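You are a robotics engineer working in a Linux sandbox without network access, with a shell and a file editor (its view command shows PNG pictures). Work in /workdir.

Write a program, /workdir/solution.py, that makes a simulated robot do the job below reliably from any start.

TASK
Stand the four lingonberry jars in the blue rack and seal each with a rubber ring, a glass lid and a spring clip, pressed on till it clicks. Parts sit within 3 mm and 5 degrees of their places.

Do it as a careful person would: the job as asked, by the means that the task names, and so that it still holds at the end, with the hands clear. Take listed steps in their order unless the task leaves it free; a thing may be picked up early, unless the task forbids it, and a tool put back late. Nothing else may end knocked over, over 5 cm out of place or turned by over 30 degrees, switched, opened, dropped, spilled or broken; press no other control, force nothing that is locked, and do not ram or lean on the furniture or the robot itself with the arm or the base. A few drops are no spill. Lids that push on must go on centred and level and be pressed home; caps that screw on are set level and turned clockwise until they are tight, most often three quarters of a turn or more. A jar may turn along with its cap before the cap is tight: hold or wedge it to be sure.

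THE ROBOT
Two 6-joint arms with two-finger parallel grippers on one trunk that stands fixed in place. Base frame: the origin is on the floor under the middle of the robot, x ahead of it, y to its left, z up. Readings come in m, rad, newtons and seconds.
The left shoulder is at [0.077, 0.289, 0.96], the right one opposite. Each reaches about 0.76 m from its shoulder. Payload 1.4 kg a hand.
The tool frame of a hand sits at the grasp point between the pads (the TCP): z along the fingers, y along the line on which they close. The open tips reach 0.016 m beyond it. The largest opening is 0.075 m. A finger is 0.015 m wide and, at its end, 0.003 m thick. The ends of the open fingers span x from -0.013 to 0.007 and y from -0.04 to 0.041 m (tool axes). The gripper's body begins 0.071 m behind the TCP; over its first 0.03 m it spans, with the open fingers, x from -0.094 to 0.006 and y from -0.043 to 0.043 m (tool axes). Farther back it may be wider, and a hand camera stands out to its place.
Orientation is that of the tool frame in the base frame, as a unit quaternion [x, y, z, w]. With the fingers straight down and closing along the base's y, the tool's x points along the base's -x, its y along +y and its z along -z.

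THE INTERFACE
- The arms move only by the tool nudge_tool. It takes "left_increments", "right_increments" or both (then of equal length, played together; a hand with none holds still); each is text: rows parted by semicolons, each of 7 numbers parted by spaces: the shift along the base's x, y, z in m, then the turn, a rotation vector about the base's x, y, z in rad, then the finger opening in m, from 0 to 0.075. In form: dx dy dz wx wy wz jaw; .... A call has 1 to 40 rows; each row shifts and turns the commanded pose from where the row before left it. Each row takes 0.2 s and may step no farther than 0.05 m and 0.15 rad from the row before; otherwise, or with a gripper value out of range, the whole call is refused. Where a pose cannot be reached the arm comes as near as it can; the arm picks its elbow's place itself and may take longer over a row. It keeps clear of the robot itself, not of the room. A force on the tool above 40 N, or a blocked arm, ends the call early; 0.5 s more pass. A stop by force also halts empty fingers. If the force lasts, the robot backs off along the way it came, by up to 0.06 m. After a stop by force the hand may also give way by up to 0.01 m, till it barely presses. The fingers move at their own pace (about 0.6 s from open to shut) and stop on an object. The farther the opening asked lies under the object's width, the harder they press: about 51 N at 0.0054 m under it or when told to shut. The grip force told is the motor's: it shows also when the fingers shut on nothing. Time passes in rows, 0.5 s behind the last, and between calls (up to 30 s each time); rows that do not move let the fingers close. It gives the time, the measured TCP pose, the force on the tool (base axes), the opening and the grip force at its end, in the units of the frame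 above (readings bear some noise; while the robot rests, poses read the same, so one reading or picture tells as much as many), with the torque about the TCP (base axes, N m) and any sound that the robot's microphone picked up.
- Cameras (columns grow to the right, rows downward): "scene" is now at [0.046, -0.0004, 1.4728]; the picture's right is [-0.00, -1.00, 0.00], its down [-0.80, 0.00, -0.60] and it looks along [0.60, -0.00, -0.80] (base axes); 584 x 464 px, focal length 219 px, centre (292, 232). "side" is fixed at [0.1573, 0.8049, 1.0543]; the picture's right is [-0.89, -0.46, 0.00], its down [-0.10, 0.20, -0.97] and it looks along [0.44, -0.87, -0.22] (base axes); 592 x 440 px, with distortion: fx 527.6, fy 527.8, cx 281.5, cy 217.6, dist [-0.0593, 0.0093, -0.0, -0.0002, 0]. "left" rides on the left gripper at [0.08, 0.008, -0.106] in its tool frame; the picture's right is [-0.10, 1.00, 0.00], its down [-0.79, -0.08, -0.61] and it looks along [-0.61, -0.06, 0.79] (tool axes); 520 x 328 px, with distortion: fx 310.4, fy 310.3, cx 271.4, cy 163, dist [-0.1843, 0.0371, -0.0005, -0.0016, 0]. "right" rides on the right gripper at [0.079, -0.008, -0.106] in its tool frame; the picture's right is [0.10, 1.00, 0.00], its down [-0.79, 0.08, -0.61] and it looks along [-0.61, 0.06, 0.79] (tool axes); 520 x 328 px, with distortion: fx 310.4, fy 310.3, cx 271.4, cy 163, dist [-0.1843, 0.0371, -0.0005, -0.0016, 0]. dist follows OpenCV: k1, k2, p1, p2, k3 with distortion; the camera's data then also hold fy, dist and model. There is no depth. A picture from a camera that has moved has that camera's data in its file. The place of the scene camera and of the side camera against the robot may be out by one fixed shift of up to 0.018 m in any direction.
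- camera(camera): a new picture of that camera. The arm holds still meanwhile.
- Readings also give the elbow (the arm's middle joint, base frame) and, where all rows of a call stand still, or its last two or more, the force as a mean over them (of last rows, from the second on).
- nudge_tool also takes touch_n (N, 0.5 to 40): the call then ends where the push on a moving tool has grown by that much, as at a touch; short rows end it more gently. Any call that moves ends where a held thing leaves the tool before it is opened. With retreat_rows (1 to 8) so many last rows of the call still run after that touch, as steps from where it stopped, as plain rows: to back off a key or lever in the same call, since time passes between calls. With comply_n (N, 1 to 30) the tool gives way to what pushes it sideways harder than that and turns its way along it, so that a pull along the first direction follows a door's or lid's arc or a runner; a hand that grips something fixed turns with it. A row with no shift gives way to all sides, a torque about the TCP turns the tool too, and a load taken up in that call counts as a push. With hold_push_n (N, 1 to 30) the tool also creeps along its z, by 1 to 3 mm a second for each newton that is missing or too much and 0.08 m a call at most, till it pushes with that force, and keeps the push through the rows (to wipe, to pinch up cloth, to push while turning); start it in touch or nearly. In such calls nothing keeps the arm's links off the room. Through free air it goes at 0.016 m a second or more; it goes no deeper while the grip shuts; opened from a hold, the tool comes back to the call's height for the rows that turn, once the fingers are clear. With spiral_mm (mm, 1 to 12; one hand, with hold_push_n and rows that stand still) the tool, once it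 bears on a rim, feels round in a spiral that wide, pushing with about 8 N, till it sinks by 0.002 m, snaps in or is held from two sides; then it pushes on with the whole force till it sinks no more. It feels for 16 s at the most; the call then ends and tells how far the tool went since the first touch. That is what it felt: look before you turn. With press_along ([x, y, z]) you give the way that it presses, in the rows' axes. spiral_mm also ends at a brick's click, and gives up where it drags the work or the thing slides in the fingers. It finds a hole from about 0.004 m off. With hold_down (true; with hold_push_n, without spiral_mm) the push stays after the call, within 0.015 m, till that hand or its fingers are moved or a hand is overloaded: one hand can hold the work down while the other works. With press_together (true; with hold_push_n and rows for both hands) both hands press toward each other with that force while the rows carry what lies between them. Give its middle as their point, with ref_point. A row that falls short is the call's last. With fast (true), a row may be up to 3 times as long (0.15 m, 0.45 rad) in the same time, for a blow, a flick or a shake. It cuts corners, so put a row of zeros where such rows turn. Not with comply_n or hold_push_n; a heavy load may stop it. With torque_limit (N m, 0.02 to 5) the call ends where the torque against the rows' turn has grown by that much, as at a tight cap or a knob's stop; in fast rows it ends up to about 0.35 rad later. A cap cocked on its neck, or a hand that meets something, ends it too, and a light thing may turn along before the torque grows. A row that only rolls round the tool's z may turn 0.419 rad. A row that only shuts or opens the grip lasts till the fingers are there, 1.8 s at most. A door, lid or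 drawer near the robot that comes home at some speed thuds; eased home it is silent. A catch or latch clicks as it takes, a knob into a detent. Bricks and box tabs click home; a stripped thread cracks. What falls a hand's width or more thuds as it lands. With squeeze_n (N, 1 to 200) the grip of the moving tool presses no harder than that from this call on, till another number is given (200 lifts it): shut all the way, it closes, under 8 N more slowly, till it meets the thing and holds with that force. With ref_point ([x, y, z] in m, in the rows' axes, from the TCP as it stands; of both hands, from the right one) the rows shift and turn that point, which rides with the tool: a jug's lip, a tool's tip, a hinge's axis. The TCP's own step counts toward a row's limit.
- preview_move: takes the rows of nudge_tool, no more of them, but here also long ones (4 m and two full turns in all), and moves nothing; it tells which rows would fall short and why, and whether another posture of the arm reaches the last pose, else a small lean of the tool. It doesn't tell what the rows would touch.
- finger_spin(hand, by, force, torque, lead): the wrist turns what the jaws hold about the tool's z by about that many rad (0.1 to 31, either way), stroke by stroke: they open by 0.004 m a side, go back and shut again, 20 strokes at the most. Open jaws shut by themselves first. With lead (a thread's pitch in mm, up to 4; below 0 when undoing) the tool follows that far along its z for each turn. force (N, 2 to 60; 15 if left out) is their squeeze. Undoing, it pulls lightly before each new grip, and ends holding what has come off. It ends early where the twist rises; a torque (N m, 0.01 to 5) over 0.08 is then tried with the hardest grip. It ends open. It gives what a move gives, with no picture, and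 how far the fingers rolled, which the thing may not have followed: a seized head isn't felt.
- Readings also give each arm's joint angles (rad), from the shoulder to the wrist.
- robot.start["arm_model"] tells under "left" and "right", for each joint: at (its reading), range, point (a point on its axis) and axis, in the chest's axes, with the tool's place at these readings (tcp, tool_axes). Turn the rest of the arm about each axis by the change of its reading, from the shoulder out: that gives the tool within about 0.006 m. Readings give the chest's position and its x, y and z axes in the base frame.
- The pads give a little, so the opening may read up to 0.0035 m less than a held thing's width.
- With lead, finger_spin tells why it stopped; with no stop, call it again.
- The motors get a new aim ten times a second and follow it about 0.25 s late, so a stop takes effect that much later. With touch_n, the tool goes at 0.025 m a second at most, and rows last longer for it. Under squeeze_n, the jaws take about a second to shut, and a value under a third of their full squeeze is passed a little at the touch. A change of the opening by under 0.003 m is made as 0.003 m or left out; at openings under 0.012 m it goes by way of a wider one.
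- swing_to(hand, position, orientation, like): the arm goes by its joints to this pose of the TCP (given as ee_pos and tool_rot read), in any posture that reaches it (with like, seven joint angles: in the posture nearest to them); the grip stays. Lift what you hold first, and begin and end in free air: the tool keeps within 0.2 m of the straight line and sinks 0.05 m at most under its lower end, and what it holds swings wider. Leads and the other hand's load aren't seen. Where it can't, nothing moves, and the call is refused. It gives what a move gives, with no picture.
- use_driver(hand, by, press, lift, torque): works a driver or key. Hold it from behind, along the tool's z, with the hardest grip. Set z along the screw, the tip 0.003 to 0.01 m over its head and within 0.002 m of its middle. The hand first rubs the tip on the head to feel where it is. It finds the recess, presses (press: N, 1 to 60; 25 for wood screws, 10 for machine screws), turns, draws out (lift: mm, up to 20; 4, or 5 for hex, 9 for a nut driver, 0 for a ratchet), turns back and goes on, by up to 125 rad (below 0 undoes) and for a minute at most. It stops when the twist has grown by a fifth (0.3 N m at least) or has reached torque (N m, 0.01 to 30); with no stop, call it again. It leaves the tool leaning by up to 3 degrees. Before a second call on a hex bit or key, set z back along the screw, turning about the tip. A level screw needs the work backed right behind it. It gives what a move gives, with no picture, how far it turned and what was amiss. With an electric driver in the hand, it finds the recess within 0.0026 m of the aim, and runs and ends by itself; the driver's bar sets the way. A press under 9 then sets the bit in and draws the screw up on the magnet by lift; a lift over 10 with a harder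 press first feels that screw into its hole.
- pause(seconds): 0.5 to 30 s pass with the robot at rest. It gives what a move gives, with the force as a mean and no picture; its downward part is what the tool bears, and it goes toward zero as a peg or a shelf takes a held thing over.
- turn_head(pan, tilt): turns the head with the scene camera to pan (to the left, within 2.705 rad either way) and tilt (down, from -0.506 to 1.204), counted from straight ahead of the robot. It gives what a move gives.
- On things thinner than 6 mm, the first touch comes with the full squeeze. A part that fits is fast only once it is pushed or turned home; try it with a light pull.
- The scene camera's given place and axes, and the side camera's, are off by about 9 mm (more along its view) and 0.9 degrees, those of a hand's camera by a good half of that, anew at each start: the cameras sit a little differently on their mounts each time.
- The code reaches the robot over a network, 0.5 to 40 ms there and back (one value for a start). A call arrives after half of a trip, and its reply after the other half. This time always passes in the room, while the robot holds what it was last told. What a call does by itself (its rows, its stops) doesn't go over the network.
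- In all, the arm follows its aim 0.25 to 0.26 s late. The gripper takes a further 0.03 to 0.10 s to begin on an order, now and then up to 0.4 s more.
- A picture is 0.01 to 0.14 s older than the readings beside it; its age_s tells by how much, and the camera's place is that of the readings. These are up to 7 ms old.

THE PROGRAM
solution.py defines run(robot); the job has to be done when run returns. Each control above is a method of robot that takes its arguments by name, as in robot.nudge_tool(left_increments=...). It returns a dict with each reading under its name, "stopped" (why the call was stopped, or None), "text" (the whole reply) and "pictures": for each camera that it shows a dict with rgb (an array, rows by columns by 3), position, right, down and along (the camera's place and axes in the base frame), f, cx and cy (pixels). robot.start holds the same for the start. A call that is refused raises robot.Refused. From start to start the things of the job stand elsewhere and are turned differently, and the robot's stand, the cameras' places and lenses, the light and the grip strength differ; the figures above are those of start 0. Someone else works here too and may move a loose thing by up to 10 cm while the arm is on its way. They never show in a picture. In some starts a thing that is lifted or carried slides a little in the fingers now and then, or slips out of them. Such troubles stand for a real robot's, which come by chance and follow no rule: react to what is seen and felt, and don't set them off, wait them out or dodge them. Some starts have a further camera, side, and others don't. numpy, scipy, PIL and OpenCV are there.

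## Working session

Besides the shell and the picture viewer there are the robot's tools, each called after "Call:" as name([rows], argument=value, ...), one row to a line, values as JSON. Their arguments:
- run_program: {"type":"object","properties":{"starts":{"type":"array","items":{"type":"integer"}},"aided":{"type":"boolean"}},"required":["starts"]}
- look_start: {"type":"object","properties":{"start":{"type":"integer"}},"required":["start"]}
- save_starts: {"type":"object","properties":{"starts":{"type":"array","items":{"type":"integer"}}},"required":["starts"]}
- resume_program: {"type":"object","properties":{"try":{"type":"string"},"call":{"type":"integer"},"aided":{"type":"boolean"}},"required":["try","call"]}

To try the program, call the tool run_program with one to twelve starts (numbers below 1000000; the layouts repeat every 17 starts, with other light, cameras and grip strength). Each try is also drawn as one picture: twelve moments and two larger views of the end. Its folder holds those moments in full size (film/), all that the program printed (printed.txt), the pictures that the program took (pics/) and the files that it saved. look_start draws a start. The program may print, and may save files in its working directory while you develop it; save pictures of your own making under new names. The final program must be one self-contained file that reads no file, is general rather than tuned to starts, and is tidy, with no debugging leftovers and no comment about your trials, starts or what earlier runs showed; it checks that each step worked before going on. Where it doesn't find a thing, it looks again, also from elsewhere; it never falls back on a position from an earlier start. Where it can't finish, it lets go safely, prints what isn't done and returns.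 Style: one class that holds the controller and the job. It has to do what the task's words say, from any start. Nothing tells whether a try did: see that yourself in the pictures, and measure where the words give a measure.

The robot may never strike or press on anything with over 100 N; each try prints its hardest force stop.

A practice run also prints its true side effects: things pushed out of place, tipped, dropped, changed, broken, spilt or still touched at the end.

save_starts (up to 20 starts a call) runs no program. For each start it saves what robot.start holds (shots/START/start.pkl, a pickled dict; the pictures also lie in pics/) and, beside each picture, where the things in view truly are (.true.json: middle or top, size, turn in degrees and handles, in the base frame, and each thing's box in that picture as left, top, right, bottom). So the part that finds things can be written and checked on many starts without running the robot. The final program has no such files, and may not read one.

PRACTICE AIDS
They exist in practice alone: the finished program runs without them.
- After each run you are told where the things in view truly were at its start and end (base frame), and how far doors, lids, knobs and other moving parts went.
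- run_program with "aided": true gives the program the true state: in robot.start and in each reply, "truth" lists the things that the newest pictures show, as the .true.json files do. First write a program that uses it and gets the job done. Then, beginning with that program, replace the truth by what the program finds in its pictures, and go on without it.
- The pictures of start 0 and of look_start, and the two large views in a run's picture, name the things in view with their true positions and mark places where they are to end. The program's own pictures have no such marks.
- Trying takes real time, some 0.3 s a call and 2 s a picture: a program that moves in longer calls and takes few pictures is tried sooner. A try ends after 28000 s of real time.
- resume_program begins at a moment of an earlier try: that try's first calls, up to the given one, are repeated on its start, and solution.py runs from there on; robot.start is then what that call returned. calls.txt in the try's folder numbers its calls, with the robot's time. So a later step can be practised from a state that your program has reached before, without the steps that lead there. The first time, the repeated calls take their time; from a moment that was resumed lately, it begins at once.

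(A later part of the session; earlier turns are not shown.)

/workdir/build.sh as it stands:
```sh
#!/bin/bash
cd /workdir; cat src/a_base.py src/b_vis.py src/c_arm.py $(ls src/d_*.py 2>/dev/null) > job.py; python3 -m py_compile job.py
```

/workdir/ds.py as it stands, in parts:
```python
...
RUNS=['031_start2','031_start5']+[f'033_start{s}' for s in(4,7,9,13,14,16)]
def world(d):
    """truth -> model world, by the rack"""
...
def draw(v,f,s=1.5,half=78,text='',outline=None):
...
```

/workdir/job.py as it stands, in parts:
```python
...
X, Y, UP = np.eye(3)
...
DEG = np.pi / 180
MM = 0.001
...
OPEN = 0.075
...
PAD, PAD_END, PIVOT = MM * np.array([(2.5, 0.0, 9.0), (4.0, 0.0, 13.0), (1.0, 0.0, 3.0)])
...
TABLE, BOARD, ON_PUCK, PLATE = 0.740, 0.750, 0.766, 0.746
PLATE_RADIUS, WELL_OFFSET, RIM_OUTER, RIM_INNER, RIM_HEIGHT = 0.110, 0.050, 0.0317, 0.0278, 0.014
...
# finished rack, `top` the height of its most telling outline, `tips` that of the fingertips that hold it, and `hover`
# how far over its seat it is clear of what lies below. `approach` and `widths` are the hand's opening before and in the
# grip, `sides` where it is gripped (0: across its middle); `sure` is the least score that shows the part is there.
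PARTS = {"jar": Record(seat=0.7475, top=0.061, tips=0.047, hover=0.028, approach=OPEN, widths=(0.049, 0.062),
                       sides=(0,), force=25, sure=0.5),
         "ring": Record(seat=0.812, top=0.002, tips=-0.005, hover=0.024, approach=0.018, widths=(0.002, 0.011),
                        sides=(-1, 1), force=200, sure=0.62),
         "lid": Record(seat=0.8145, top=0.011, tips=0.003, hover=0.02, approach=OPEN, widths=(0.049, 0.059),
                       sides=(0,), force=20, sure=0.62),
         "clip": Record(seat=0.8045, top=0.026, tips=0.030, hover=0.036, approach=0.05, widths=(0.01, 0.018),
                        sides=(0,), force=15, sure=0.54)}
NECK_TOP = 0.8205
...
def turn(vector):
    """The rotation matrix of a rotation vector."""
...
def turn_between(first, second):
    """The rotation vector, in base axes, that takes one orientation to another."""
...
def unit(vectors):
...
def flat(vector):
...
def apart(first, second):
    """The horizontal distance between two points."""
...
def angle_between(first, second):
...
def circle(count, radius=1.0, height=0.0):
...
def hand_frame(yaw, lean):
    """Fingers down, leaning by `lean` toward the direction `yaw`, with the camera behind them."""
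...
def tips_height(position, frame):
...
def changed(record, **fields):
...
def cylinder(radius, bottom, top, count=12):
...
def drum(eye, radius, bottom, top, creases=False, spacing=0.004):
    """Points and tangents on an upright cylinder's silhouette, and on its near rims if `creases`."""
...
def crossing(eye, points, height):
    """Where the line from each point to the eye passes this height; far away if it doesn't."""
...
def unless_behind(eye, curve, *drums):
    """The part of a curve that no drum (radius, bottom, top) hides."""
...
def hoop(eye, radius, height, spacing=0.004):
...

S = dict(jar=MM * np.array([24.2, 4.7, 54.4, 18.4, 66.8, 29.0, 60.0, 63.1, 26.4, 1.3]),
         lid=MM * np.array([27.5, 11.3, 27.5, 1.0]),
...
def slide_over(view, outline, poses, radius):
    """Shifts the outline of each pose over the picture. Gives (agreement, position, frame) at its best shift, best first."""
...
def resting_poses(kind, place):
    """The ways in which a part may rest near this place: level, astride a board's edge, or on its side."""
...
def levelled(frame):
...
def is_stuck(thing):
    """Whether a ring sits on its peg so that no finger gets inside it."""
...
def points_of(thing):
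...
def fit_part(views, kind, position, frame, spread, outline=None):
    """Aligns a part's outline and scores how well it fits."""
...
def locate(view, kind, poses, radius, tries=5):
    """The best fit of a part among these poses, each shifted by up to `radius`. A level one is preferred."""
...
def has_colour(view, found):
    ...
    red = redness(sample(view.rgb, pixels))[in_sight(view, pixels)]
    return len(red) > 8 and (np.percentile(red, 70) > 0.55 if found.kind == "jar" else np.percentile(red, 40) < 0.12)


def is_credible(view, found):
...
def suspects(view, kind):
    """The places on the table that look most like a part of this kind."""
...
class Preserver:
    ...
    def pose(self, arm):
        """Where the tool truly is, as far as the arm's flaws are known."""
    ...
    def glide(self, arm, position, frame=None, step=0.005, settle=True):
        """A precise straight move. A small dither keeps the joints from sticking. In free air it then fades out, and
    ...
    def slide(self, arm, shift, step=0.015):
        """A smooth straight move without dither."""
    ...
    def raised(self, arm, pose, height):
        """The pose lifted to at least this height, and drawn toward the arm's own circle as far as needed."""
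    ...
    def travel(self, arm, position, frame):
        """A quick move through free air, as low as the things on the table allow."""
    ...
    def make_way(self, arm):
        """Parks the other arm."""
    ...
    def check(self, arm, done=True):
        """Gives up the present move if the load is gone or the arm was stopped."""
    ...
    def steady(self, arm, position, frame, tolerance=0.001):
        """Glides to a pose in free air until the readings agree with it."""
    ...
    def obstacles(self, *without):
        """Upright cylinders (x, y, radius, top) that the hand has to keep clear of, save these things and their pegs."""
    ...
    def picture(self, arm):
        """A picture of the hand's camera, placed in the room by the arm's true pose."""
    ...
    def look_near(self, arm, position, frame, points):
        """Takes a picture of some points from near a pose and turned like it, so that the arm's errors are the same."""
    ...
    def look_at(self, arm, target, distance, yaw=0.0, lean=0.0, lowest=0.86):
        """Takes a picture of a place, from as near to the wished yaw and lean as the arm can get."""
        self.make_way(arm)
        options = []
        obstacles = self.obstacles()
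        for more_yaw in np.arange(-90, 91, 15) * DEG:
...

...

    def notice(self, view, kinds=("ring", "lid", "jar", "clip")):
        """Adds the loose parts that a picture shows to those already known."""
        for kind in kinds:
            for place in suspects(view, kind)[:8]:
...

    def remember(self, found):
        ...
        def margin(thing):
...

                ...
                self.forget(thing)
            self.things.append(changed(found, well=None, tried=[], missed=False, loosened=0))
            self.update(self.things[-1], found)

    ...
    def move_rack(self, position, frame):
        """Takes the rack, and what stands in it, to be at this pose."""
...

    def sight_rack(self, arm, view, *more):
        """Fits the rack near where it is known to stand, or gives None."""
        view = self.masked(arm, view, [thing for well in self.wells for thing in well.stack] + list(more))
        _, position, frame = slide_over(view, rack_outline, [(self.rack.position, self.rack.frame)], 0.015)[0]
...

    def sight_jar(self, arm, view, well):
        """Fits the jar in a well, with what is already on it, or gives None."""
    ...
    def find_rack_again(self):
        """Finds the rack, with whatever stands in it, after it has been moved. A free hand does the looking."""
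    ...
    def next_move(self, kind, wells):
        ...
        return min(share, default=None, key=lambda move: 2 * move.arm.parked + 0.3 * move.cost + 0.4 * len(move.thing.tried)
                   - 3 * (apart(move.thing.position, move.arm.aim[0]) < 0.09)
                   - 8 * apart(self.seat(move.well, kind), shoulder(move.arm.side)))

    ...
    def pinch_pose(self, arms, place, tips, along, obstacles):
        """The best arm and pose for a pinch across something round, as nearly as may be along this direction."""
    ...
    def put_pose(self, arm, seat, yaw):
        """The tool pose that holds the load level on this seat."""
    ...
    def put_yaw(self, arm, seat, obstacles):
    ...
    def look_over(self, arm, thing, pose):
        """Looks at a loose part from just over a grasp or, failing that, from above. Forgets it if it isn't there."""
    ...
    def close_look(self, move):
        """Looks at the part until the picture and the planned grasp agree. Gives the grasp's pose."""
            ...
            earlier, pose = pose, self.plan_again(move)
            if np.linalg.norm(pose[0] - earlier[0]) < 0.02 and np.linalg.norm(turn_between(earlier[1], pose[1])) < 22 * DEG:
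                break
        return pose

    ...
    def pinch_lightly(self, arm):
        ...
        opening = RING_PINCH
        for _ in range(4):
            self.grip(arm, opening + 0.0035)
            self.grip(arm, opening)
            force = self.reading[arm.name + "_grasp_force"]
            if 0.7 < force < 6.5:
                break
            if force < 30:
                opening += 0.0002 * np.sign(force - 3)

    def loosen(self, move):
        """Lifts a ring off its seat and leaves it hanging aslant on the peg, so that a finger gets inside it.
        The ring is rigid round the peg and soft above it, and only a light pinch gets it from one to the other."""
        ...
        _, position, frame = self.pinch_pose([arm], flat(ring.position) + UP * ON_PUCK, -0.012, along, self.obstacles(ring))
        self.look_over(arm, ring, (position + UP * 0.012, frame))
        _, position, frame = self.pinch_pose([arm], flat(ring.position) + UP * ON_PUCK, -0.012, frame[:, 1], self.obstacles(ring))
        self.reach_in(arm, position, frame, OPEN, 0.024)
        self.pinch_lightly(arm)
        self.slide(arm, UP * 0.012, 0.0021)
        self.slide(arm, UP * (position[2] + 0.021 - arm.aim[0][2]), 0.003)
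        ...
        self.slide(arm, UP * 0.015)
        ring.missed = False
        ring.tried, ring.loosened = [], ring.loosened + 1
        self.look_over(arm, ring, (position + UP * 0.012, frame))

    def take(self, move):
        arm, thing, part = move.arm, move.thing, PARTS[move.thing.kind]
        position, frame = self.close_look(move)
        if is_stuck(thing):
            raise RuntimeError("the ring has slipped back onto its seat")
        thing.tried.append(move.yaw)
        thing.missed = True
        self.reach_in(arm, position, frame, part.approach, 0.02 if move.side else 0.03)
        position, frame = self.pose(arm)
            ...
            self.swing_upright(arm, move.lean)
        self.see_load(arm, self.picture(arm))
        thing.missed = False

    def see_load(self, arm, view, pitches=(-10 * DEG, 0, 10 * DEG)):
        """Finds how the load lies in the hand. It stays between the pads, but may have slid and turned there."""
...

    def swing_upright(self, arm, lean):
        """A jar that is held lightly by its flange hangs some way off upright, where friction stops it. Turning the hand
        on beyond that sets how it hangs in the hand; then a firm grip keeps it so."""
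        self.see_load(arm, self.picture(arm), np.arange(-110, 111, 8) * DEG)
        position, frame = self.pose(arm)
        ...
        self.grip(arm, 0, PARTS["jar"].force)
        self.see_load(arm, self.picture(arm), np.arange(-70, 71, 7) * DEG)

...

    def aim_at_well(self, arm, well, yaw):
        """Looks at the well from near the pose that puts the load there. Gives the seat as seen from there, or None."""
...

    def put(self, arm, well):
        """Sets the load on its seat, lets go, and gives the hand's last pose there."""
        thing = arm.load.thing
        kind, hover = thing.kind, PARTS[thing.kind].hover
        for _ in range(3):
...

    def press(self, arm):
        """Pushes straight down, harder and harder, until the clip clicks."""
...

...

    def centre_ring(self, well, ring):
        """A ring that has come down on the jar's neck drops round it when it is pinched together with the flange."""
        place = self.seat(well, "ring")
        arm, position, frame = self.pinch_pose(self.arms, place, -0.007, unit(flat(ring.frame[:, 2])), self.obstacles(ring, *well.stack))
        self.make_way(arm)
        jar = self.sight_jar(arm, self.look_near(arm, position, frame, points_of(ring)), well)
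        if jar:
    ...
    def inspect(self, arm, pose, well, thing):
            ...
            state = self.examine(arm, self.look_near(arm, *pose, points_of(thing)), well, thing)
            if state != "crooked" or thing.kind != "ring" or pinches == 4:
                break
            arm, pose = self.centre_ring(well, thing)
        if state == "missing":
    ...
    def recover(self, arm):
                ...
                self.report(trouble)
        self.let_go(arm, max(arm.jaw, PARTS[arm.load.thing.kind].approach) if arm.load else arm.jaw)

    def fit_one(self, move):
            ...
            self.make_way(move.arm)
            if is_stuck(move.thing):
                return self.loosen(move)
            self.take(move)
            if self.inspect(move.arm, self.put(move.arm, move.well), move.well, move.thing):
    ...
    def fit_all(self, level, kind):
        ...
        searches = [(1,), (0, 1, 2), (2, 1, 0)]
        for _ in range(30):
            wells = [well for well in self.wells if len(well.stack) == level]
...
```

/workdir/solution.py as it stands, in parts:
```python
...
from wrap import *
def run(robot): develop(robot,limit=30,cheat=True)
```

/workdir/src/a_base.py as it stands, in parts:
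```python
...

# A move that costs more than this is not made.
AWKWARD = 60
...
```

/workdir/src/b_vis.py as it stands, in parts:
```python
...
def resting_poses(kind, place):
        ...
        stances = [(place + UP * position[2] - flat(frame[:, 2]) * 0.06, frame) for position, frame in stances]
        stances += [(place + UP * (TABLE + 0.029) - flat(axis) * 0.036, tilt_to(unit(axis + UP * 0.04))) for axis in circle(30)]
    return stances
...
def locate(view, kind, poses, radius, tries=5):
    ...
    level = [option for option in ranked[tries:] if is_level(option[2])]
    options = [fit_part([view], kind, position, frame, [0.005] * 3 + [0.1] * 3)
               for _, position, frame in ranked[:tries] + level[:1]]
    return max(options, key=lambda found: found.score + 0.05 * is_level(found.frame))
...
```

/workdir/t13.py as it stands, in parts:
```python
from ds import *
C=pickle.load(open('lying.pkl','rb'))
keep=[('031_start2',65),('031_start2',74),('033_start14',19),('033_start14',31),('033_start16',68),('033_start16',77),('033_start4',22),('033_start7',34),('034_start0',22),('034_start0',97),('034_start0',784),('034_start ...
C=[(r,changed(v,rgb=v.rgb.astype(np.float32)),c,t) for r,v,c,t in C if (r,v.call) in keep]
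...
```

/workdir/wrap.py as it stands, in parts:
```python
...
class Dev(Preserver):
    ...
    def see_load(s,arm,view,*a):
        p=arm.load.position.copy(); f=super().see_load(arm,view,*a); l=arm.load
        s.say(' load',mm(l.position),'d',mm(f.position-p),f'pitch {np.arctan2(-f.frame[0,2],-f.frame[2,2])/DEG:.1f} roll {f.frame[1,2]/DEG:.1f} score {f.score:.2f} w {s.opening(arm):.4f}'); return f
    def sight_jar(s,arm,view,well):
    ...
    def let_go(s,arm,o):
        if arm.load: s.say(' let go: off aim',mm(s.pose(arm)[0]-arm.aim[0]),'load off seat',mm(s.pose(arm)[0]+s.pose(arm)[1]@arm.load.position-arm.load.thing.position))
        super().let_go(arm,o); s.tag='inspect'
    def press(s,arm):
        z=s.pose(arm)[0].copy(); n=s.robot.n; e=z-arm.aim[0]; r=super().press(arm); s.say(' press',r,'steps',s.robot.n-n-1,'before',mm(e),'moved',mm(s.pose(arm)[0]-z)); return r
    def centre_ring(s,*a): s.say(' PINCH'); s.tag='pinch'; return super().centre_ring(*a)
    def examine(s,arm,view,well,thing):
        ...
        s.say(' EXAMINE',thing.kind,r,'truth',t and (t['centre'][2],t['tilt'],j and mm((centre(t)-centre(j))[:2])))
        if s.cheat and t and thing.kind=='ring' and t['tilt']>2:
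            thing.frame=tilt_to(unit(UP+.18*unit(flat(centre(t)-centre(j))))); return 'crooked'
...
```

View /workdir/v/a.png

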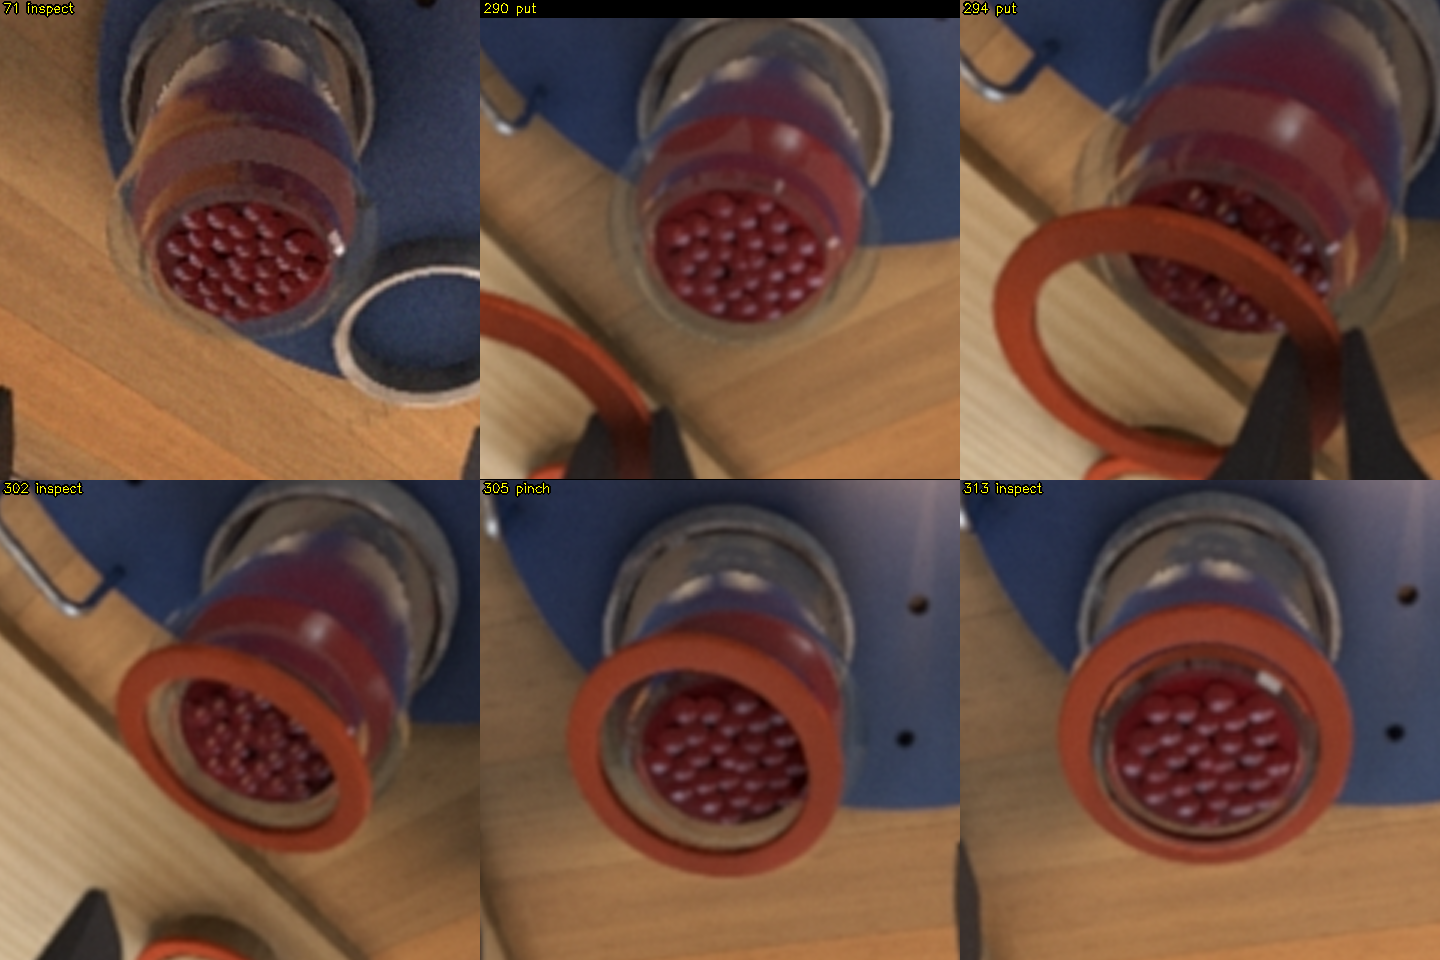

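```bash
cd /workdir && cp src/*.py old/ 2>/dev/null; python3 - <<'E'
import re
p='src/a_base.py'; s=open(p).read()
i=s.index('S = dict(jar='); 
s=s[:i]+'''# Drums are (radius, bottom, top) in their part's frame. A clip's leg is a strip along a profile of (radius, 0, height).
FRUIT, HEAP = MM * np.array([(24.1, 4.9, 55.0), (18.2, 55.0, 67.2)])
FLANGE, GLASS = MM * np.array([(29.0, 60.0, 63.1), (26.4, 1.3, 60.0)])
RING, RING_HOLE = MM * np.array([28.5, 0.6, 2.6]), 0.0226
LID = MM * np.array([27.5, 1.0, 11.3])
KNOB, HUB = MM * np.array([(7.6, 32.2, 44.1), (11.0, 26.5, 27.5)])
LEG, LEG_SIDE = MM * np.array([(11.0, 0, 25.8), (28.1, 0, 25.8), (30.8, 0, 23.0), (30.1, 0, 2.9), (33.9, 0, 0)]), 0.0046


def only(keep, curve):
    return curve[0][keep], curve[1][keep]


def jar_outline(eye):
    """From above, the glass and the fruit's top; from the side, where the glass hardly shows, the fruit alone."""
    if eye[2] - HEAP[2] > 0.4 * np.hypot(*eye[:2]):
        return [(*unless_behind(eye, drum(eye, *FLANGE), FRUIT, HEAP), None, 0.05),
                (*unless_behind(eye, drum(eye, *GLASS), FLANGE), None, 0.05),
                (*unless_behind(eye, hoop(eye, FRUIT[0], FRUIT[2], 0.003), HEAP), redness, 0.06),
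                (*hoop(eye, HEAP[0], HEAP[2], 0.003), redness, 0.06)]
    fruit, heap = drum(eye, *FRUIT, spacing=0.003), drum(eye, *HEAP, spacing=0.003)
    beside_heap = np.abs(fruit[0] @ unit(np.cross(UP, eye))) > HEAP[0]
    return [(*only(beside_heap | (fruit[0][:, 2] < FRUIT[2] - 1e-4), fruit), redness, 0.06),
            (*unless_behind(eye, only(heap[0][:, 2] > HEAP[1] + 1e-4, heap), FRUIT), redness, 0.06)]


def lid_outline(eye):
    return [(*hoop(eye, LID[0], LID[2], 0.003), greenness, 0.05),
            (*unless_behind(eye, drum(eye, LID[0], 0, LID[1]), (LID[0], 0.003, LID[2])), None, 0.05)]


def ring_outline(eye):
    """The outside, and the near edge of the hole: a peg or a jar's neck may hide the far one."""
    inner, tangents = hoop(eye, RING_HOLE, RING[2] if eye[2] > 0 else RING[1], 0.003)
    near = (inner - eye)[:, :2] * inner[:, :2] @ (1, 1) < 0.2 * RING_HOLE * np.hypot(*eye[:2])
    return [(*drum(eye, *RING, spacing=0.003), redness, 0.08), (inner[near], -tangents[near], redness, 0.08)]


def clip_outline(eye):
    strip = [(a + (b - a) * share + Y * LEG_SIDE * side, b - a) for a, b, count in zip(LEG, LEG[1:], (7, 1, 3, 2))
             for share in (np.arange(count) + 0.5) / count for side in (-1, 1)]
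    strip += [(corner + Y * LEG_SIDE * share, Y) for corner in LEG[1:] for share in (-0.4, 0.4)]
    points, tangents = (np.array(column) for column in zip(*strip))
    turns = [turn(UP * i * 2 * np.pi / 3) for i in range(3)]
    points, tangents = np.vstack([points @ each.T for each in turns]), np.vstack([tangents @ each.T for each in turns])
    covered = np.zeros(len(points), bool)
    for each in turns:
        over = crossing(eye, points, LEG[1, 2]) @ each
        covered |= (over[:, 0] > 0) & (over[:, 0] < LEG[2, 0]) & (np.abs(over[:, 1]) < LEG_SIDE) & (points[:, 2] < LEG[2, 2])
    return [(*unless_behind(eye, only(~covered, (points, tangents)), KNOB, HUB), None, 0.04),
            (*unless_behind(eye, hoop(eye, *HUB[:2]), KNOB), None, 0.04),
            (*drum(eye, *KNOB, creases=True, spacing=0.003), None, 0.04)]


def stack_outline(count):
    """A jar with the first parts on it: `count` is 1 for the jar alone, 2 with its ring, 3 with the lid as well."""
    ring_at, lid_at = (UP * (PARTS[kind].seat - PARTS["jar"].seat) for kind in ("ring", "lid"))

    def outline(eye):
        if count == 1:
            return jar_outline(eye)
        rim, tangents = drum(eye - ring_at, *RING, spacing=0.002)
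        curves = [unless_behind(eye, drum(eye, *GLASS), (FLANGE[0], FLANGE[1], lid_at[2])), (rim + ring_at, tangents)]
        if count == 2:
            return [(*curve, None, 0.05) for curve in curves + [hoop(eye, HEAP[0], HEAP[2], 0.003)]]
        return [(*unless_behind(eye, curve, (LID[0], lid_at[2], lid_at[2] + LID[2])), None, 0.05) for curve in curves] + [
            (*hoop(eye, LID[0], lid_at[2] + LID[2], 0.002), greenness, 0.05)]

    return outline


OUTLINE = {"jar": jar_outline, "ring": ring_outline, "lid": lid_outline, "clip": clip_outline}
'''
s=s.replace('''# how far over its seat it is clear of what lies below. `approach` and `widths` are the hand's opening before and in the
# grip, `sides` where it is gripped (0: across its middle); `sure` is the least score that shows the part is there.''','''# how far over its seat it is clear of what lies below, and `caught` how far over it a part that stops has met something.
# `approach` and `widths` are the hand's opening before and in the grip, `sides` where it is gripped (0: across its
# middle), and `sure` is the least score that shows the part is there.''')
s=s.replace('hover=0.028, approach=OPEN,','hover=0.028, caught=0.0065, approach=OPEN,').replace('hover=0.024, approach=0.018,','hover=0.024, caught=None, approach=0.018,').replace('hover=0.02, approach=OPEN,','hover=0.02, caught=0.005, approach=OPEN,').replace('hover=0.036, approach=0.05,','hover=0.036, caught=0.014, approach=0.05,')
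open(p,'w').write(s)
p='src/b_vis.py'; s=open(p).read()
s=s.replace('np.percentile(red, 70) > 0.55 if','np.percentile(red, 85) > 0.5 if')
open(p,'w').write(s)
p='src/d_find.py'; s=open(p).read()
s=s.replace('''    def notice(self, view, kinds=("ring", "lid", "jar", "clip")):''','''    def notice(self, view):''').replace('for kind in kinds:','for kind in ("ring", "lid", "jar", "clip"):')
s=s.replace(', missed=False, loosened=0)',', missed=False)')
s=s.replace('def sight_rack(self, arm, view, *more):','def sight_rack(self, arm, view):').replace(' + list(more))',')')
open(p,'w').write(s)
p='src/d_plan.py'; s=open(p).read()
s=s.replace('''                   - 3 * (apart(move.thing.position, move.arm.aim[0]) < 0.09)
''','')
open(p,'w').write(s)
p='src/d_take.py'; s=open(p).read()
s=s.replace('''            if np.linalg.norm(pose[0] - earlier[0]) < 0.02 and np.linalg.norm(turn_between(earlier[1], pose[1])) < 22 * DEG:
                break
''','''            if is_stuck(thing) or (np.linalg.norm(pose[0] - earlier[0]) < 0.02
                                   and np.linalg.norm(turn_between(earlier[1], pose[1])) < 22 * DEG):
                break
''')
s=s.replace('''        self.look_over(arm, ring, (position + UP * 0.012, frame))
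        _, position, frame = self.pinch_pose([arm], flat(ring.position) + UP * ON_PUCK, -0.012, frame[:, 1], self.obstacles(ring))
''','''        self.look_over(arm, ring, (position + UP * 0.012, frame))
        if not is_stuck(ring):
            return
        _, position, frame = self.pinch_pose([arm], flat(ring.position) + UP * ON_PUCK, -0.012, frame[:, 1], self.obstacles(ring))
''')
s=s.replace('''        ring.missed = False
        ring.tried, ring.loosened = [], ring.loosened + 1
        self.look_over(arm, ring, (position + UP * 0.012, frame))
''','''        ring.missed = False
''')
s=s.replace('''        position, frame = self.close_look(move)
        if is_stuck(thing):
            raise RuntimeError("the ring has slipped back onto its seat")
        thing.tried.append(move.yaw)
        thing.missed = True
''','''        for _ in range(4):
            if is_stuck(thing):
                self.loosen(move)
            position, frame = self.close_look(move)
            if not is_stuck(thing):
                break
        thing.tried.append(move.yaw)
        if is_stuck(thing):
            raise RuntimeError("the ring doesn't come off its seat")
        thing.missed = True
''')
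s=s.replace('''        self.see_load(arm, self.picture(arm))
        thing.missed = False
''','''        self.see_load(arm, self.picture(arm), 0)
        thing.missed = False
''')
i=s.index('    def see_load('); j=s.index('    def swing_upright')
s=s[:i]+'''    def see_load(self, arm, view, margin=0.15, pitches=(-10 * DEG, 0, 10 * DEG)):
        """Finds how the load lies in the hand. It stays between the pads, but may have slid and turned there. A new
        pose has to fit the picture better than the known one by a margin."""
        load, kind = arm.load, arm.load.thing.kind
        self.check(arm)
        tool, tool_frame = view.tool
        rolls, spread = ((-12 * DEG, 0, 12 * DEG), [0.004, 0.003, 0.004, 0.1, 0.1, 0.05]) if kind == "ring" else (
            (0,), [0.004, 0.001, 0.004, 0.02, 0.1, 0.05])
        turns = [turn(Y * pitch) @ turn(X * roll) for pitch, roll in product(pitches, rolls)]
        poses = [(tool + tool_frame @ (PAD + each @ (load.position - PAD)) - UP * drop, tool_frame @ each @ load.frame)
                 for each, drop in product(turns, (0, 0.005, 0.01))]
        in_hand = changed(view, origin=arm.mount[0], axes=arm.mount[1])
        options = [fit_part([in_hand], kind, (position - tool) @ tool_frame, tool_frame.T @ frame, spread)
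                   for _, position, frame in slide_over(view, OUTLINE[kind], poses, 0.008)[:4]]
        options.append(fit_part([in_hand], kind, load.position, load.frame, spread))
        found = max(options, key=lambda found: found.score - 10 * np.linalg.norm(found.position - load.position))
        known = fit_part([in_hand], kind, load.position, load.frame, [1e-5] * 6)
        if found.score > max(0.6 * PARTS[kind].sure, known.score + margin):
            load.position, load.frame = found.position, found.frame
        return changed(found, known=known.score)

'''+s[j:]
s=s.replace('self.see_load(arm, self.picture(arm), np.arange(-110','self.see_load(arm, self.picture(arm), 0, np.arange(-110').replace('self.see_load(arm, self.picture(arm), np.arange(-70','self.see_load(arm, self.picture(arm), 0, np.arange(-70')
open(p,'w').write(s)

p='src/d_zput.py'; s=open(p).read()
i=s.index('    def aim_at_well('); j=s.index('    def press(')
s=s[:i]+'''    def sight_seat(self, arm, view, well):
        """Where the load's seat is as seen in this picture, or None."""
        kind = arm.load.thing.kind
        if kind != "jar":
            jar = self.sight_jar(arm, view, well)
            return jar and jar.position + UP * (PARTS[kind].seat - PARTS["jar"].seat)
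        rack = self.sight_rack(arm, view)
        if rack:
            self.move_rack(rack.position, rack.frame)
        return rack and rack.position + rack.frame @ well.place + UP * (PARTS["jar"].seat - PLATE)

    def find_seat(self, arm, well):
        """Looks at a well from near the pose that puts the load there. Gives the seat and the yaw for that pose."""
        kind = arm.load.thing.kind
        for _ in range(3):
            self.make_way(arm)
            seat = self.seat(well, kind)
            yaw = self.put_yaw(arm, seat, self.obstacles(*well.stack))
            position, frame = self.put_pose(arm, seat, yaw)
            if kind == "jar":
                rims = [self.seat(each, kind) + circle(8, RIM_OUTER, 0.01) for each in self.wells + [well] if not each.stack]
                lean = min(angle_between(-UP, frame[:, 2]), 10 * DEG)
                view = self.look_near(arm, position + UP * 0.03, hand_frame(yaw, lean), np.vstack(rims))
            else:
                view = self.look_near(arm, position, frame, flat(seat) + cylinder(0.029, 0.805, 0.825))
            self.see_load(arm, view)
            seat = self.sight_seat(arm, view, well)
            if seat is not None:
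                return seat, yaw
            self.find_rack_again()
        raise RuntimeError(f"the place for the {kind} can't be seen")

    def lower(self, arm, seat, yaw):
        """Brings the load down from over its seat. Tells whether it got there. A ring is held just over the jar's
        neck, where the inner finger would land."""
        kind = arm.load.thing.kind
        position, frame = self.put_pose(arm, seat, yaw)
        if kind == "ring":
            over_neck = NECK_TOP - PARTS[kind].seat + max(seat[2] - tips_height(position, frame), 0)
            self.steady(arm, position + UP * (over_neck + 0.002), frame, 0.0007)
            return True
        self.steady(arm, position + UP * (PARTS[kind].hover - 0.008), frame)
        self.check(arm, self.glide(arm, position - UP * (0.01 if kind == "jar" else 0.005), step=0.004, settle=False))
        return self.pose(arm)[0][2] - position[2] < PARTS[kind].caught

    def put(self, arm, well):
        """Sets the load on its seat and lets go. Where it is caught on the way down, it is lifted and tried a little
        to one side. Gives the hand's pose at the seat."""
        thing, part = arm.load.thing, PARTS[arm.load.thing.kind]
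        seat, yaw = self.find_seat(arm, well)
        position, frame = self.put_pose(arm, seat, yaw)
        self.check(arm, self.travel(arm, *self.raised(arm, (position, frame), position[2] + part.hover + 0.015)))
        for aside in (0 * X, 0 * X, X, -X, Y, -Y):
            position, frame = self.put_pose(arm, seat, yaw)
            self.steady(arm, position + UP * part.hover, frame, 0.002)
            view = self.picture(arm)
            self.see_load(arm, view)
            seen = self.sight_seat(arm, view, well)
            if seen is not None and apart(seen, seat) < 0.007:
                seat = seen
            if self.lower(arm, seat + turn(UP * yaw) @ aside * 0.6 * min(part.caught or 0, 0.007), yaw):
                break
            self.check(arm, self.slide(arm, UP * (position[2] + part.hover - arm.aim[0][2])))
        else:
            raise RuntimeError(f"the {thing.kind} doesn't go down onto its seat")
        thing.clicked = thing.kind == "clip" and self.press(arm)
        thing.position, thing.frame = seat, levelled(self.pose(arm)[1] @ arm.load.frame)
        self.let_go(arm, part.approach)
        return position, frame

'''+s[j:]
s=s.replace('''        thing = arm.load.thing
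        place = flat(middle_of''','''        self.make_way(arm)
        thing = arm.load.thing
        place = flat(middle_of''')
s=s.replace('''    def centre_ring(self, well, ring):
        """A ring that has come down on the jar's neck drops round it when it is pinched together with the flange."""''','''    def centre(self, well, thing):
        """A ring or lid that has come down on the jar's neck drops round it when it is pinched together with the flange."""''')
s=s.replace('unit(flat(ring.frame[:, 2])), self.obstacles(ring, *well.stack))','unit(flat(thing.frame[:, 2])),\n                                               self.obstacles(thing, *well.stack))').replace('points_of(ring)), well)','points_of(thing)), well)')
open(p,'w').write(s)
p='src/d_zzjob.py'; s=open(p).read()
s=s.replace('thing.kind != "ring" or','thing.kind not in ("ring", "lid") or').replace('self.centre_ring(','self.centre(')
s=s.replace('''            if is_stuck(move.thing):
                return self.loosen(move)
''','')
s=s.replace('''        self.let_go(arm, max(arm.jaw, PARTS[arm.load.thing.kind].approach) if arm.load else arm.jaw)
''','''        self.let_go(arm, max(arm.jaw, PARTS[arm.load.thing.kind].approach) if arm.load else arm.jaw)
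''')
s=s.replace('for _ in range(30):','for _ in range(14):')
open(p,'w').write(s)
p='wrap.py'; s=open(p).read()
s=s.replace("def centre_ring(s,*a): s.say(' PINCH'); s.tag='pinch'; return super().centre_ring(*a)","""def centre(s,*a): s.say(' PINCH'); s.tag='pinch'; return super().centre(*a)
    def lower(s,arm,seat,yaw):
        r=super().lower(arm,seat,yaw); p,f=s.pose(arm); s.say(' lower',r,'load off seat',mm(p+f@arm.load.position-seat)); s.tag='put'; return r
    def find_seat(s,*a): r=super().find_seat(*a); s.tag='hover'; return r
    def loosen(s,m): s.tag='take'; super().loosen(m); s.tag='take'""")
s=s.replace("score {f.score:.2f} w","score {f.score:.2f}/{f.known:.2f} w")
s=s.replace("thing.kind=='ring' and t['tilt']>2","thing.kind in('ring','lid') and t['tilt']>2")
s=s.replace("        if arm.load: s.say(' let go: off aim',mm(s.pose(arm)[0]-arm.aim[0]),'load off seat',mm(s.pose(arm)[0]+s.pose(arm)[1]@arm.load.position-arm.load.thing.position))\n","")
open(p,'w').write(s)
E
./build.sh; python3 t11.py 042_start2 74 184 236 135 138; sed -n '/def fit_one/,/def report/p' job.py
```

```text
74 0.6772420982492197 0.7339449541284404 [ 0.3754 -0.3743  0.7618] [-0.1471 -0.9773  0.1527] True [0.6579 0.7547 0.8678]
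135 0.6434533913883661 0.6368421052631579 [0.539  0.5194 0.753 ] [ 0.0651 -0.0125  0.9978] True [0.441  0.4934 0.5582]
138 0.7189975385656023 0.6827956989247311 [0.5477 0.5189 0.7516] [ 0.0138 -0.0102  0.9999] True [0.4813 0.6053 0.7023]
184 0.700675057932691 0.7870370370370371 [ 0.3785 -0.3766  0.7565] [-0.2232 -0.9466  0.2326] True [0.6341 0.7099 0.8409]
236 0.6467358867549869 0.6666666666666666 [ 0.3786 -0.3753  0.7566] [-0.2187 -0.9517  0.2156] True [0.6822 0.7405 0.9123]
    def fit_one(self, move):
        try:
            self.make_way(move.arm)
            self.take(move)
            if self.inspect(move.arm, self.put(move.arm, move.well), move.well, move.thing):
                move.thing.well = move.well
                move.well.stack.append(move.thing)
        except RuntimeError as trouble:
            self.report(trouble)
            self.recover(move.arm)

    def report(self, text):
```

```bash
cd /workdir && python3 - <<'E'
p='src/b_vis.py'; s=open(p).read()
s=s.replace('''    options = [fit_part([view], kind, position, frame, [0.005] * 3 + [0.1] * 3)
''','''    options = [fit_part([view], kind, position, frame, [0.005] * 3 + [0.1] * 3 if frame[2, 2] > 0.5 else ON_ITS_SIDE)
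''')
open(p,'w').write(s)
p='src/a_base.py'; s=open(p).read()
s=s.replace('''# A move that costs''','''# How far a jar on its side may be expected to shift and turn from a guessed pose: its outline says little of its slope.
ON_ITS_SIDE = [0.005, 0.005, 0.002, 0.01, 0.01, 0.1]

# A move that costs''')
open(p,'w').write(s)
p='src/b_vis.py'; s=open(p).read()
s=s.replace('''        stances += [(place + UP * (TABLE + 0.029) - flat(axis) * 0.036, tilt_to(unit(axis + UP * 0.04))) for axis in circle(30)]''','''        stances += [(place + UP * (height + 0.027) - flat(axis) * 0.036, tilt_to(unit(axis + UP * 0.04)))
                    for axis in circle(30) for height in (TABLE, BOARD)]''')
open(p,'w').write(s)
E
./build.sh; python3 t11.py 042_start2 74 184 236; python3 t5.py | grep -E "jar|start"
```

```text
74 0.5909145184943849 0.6274509803921569 [ 0.372  -0.3728  0.7701] [-0.0884 -0.9954  0.0376] True [0.6654 0.7291 0.9129]
184 0.5798768415121994 0.6213592233009708 [ 0.3717 -0.3734  0.7703] [-0.0873 -0.9954  0.0385] True [0.6287 0.725  0.8548]
236 0.5890566225172242 0.6274509803921569 [ 0.3728 -0.3725  0.7691] [-0.0977 -0.9945  0.0382] True [0.6492 0.7239 0.898 ]
031_start2 14s 
  jar 0.76/6mm/2 0.72/2mm/1 0.88/10mm/1 0.73/6mm/1 | right c0.6 lean15 0.7s 
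031_start5 12s 
  jar 0.79/9mm/1 0.75/12mm/74 0.76/10mm/2 0.90/10mm/2 | left c1.1 lean10 1.2s 
033_start4 14s 
  jar 0.78/3mm/1 0.86/7mm/0 0.76/15mm/2 0.79/15mm/1 | right c0.3 lean10 0.7s 
033_start7 13s 
  jar 0.83/16mm/2 0.70/10mm/2 0.70/4mm/2 0.76/4mm/88 | right c0.4 lean15 1.2s 
033_start9 13s 
  jar 0.74/9mm/2 0.73/8mm/4 0.78/4mm/2 0.75/10mm/74 | left c1.5 lean30 0.9s 
033_start13 13s 
  jar 0.75/9mm/1 0.74/4mm/5 0.77/7mm/1 0.70/5mm/1 | left c0.4 lean15 0.4s 
033_start14 14s 
  jar 0.83/7mm/0 0.72/3mm/4 0.75/11mm/1 0.77/6mm/87 | left c1.0 lean25 1.2s 
033_start16 14s 
  jar 0.81/11mm/4 0.73/5mm/2 0.89/12mm/1 0.81/10mm/3 | left c0.4 lean15 0.8s 
```

```bash
cd /workdir && cat > t15.py <<'E'
from ds import *
from multiprocessing import Pool
def one(r):
    d=load(r); W=world(d); T={}; out=[]
    for v in d['views']:
        for t in v.truth:
            if 'jar' in t['name']: T[tuple(t['centre'])]=t
    for v in d['views']:
        if v.tag=='survey' or isinstance(v.tag,dict):
            for place in suspects(v,'jar')[:8]:
                f=locate(v,'jar',resting_poses('jar',place),.03,4)
                m=f.position+f.frame[:,2]*.036; e,t=min([(apart(W(c),m),t) for c,t in T.items()],key=lambda e:e[0])
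                ok=is_credible(v,f) and TABLE-.02<f.position[2]<TABLE+.045
                de=abs(angle_between(UP,f.frame[:,2])/DEG-t['tilt'])
                out.append((ok,e<.03 and de<25,e<.03,f.score,draw(v,f,1.5,60,f"{r[9:]} {v.call} {f.score:.2f} {e*1e3:.0f} {tl(f.frame)}/{t['tilt']}") if ok and not(e<.03 and de<25) else None))
    return out
with Pool(2) as p: R=sum(p.map(one,RUNS),[])
print('good',sum(a and b for a,b,*_ in R),'wrong pose',sum(a and c and not b for a,b,c,*_ in R),'false',sum(a and not c for a,b,c,*_ in R),'missed',sum(c and not a for a,b,c,*_ in R))
I=[r[4] for r in R if r[4] is not None]
if I: mont(I[:40],8)
E
python3 t15.py
```

```text
good 99 wrong pose 15 false 4 missed 38
```

View /workdir/v/a.png

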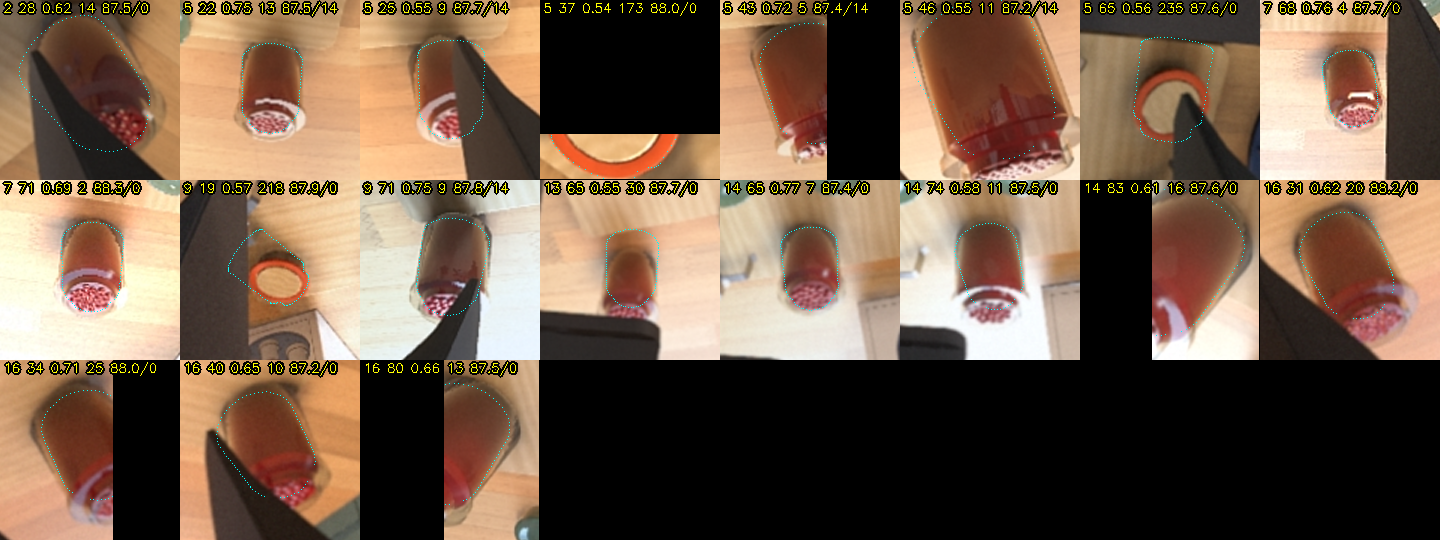

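```bash
cd /workdir && python3 - <<'E'
p='src/a_base.py'; s=open(p).read()
s=s.replace('''    return [(*only(beside_heap | (fruit[0][:, 2] < FRUIT[2] - 1e-4), fruit), redness, 0.06),
            (*unless_behind(eye, only(heap[0][:, 2] > HEAP[1] + 1e-4, heap), FRUIT), redness, 0.06)]
''','''    base = hoop(eye, GLASS[0], GLASS[1], 0.0015)
    base_shows = (base[0] @ flat(eye) > 0.3 * GLASS[0] * np.hypot(*eye[:2])) & (eye[2] < -0.15 * np.hypot(*eye[:2]))
    return [(*only(beside_heap | (fruit[0][:, 2] < FRUIT[2] - 1e-4), fruit), redness, 0.06),
            (*unless_behind(eye, only(heap[0][:, 2] > HEAP[1] + 1e-4, heap), FRUIT), redness, 0.06),
            (*only(base_shows, base), None, 0.12)]
''')
open(p,'w').write(s)
E
./build.sh; python3 t15.py; cat > t16.py <<'E'
from ds import *
C=pickle.load(open('lying.pkl','rb'))
keep=[('031_start2',65),('031_start2',74),('033_start14',19),('033_start14',31),('033_start16',68),('033_start16',77),('033_start4',22),('033_start7',34),('033_start7',28),('034_start0',22),('034_start0',97),('034_start0',784),('034_start2',41),('035_start1',22),('036_start18',22),('042_start2',74),('042_start2',77),('042_start2',91)]
C=[(r,changed(v,rgb=v.rgb.astype(np.float32)),c,t) for r,v,c,t in C if (r,v.call) in keep]
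P=[locate(v,'jar',resting_poses('jar',c),.025) for r,v,c,t in C]
import mont as M, shutil
shutil.copy('v/a.png','v/b.png')
mont([draw(v,f,2,58,f'{f.score:.2f} z{f.position[2]:.3f} {tl(f.frame)}') for (r,v,c,t),f in zip(C,P)],6)
a,b=cv2.imread('v/a.png'),cv2.imread('v/b.png'); w=max(a.shape[1],b.shape[1])
cv2.imwrite('v/a.png',np.vstack([cv2.copyMakeBorder(x,0,0,0,w-x.shape[1],0) for x in (a,b)]))
E
python3 t16.py
```

```text
good 107 wrong pose 2 false 2 missed 43
```

View /workdir/v/a.png

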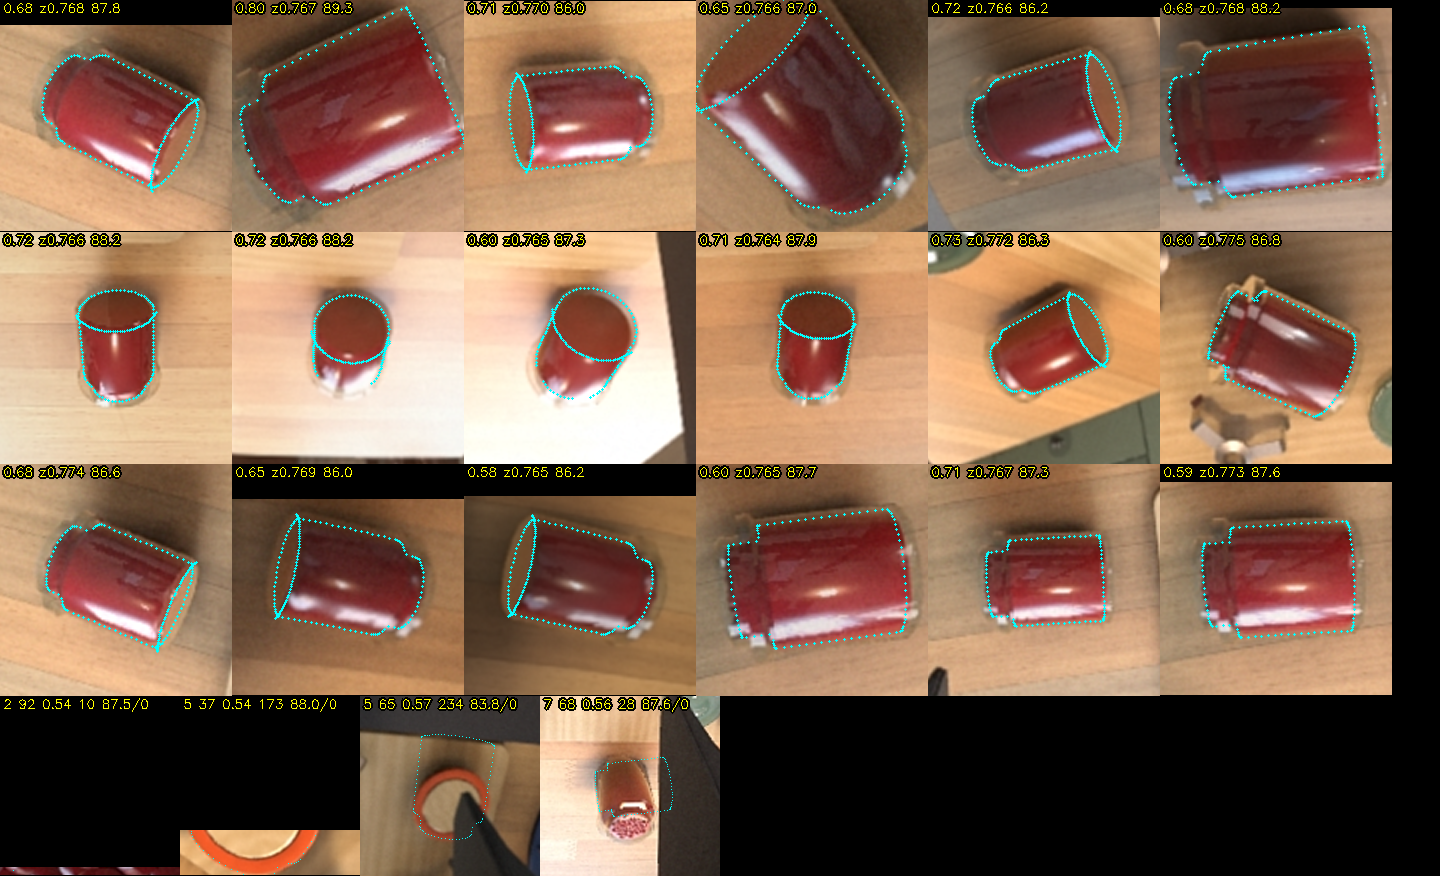

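```bash
cd /workdir && sed -i 's/limit=30/limit=21/' solution.py
```

```text
(no output)
```

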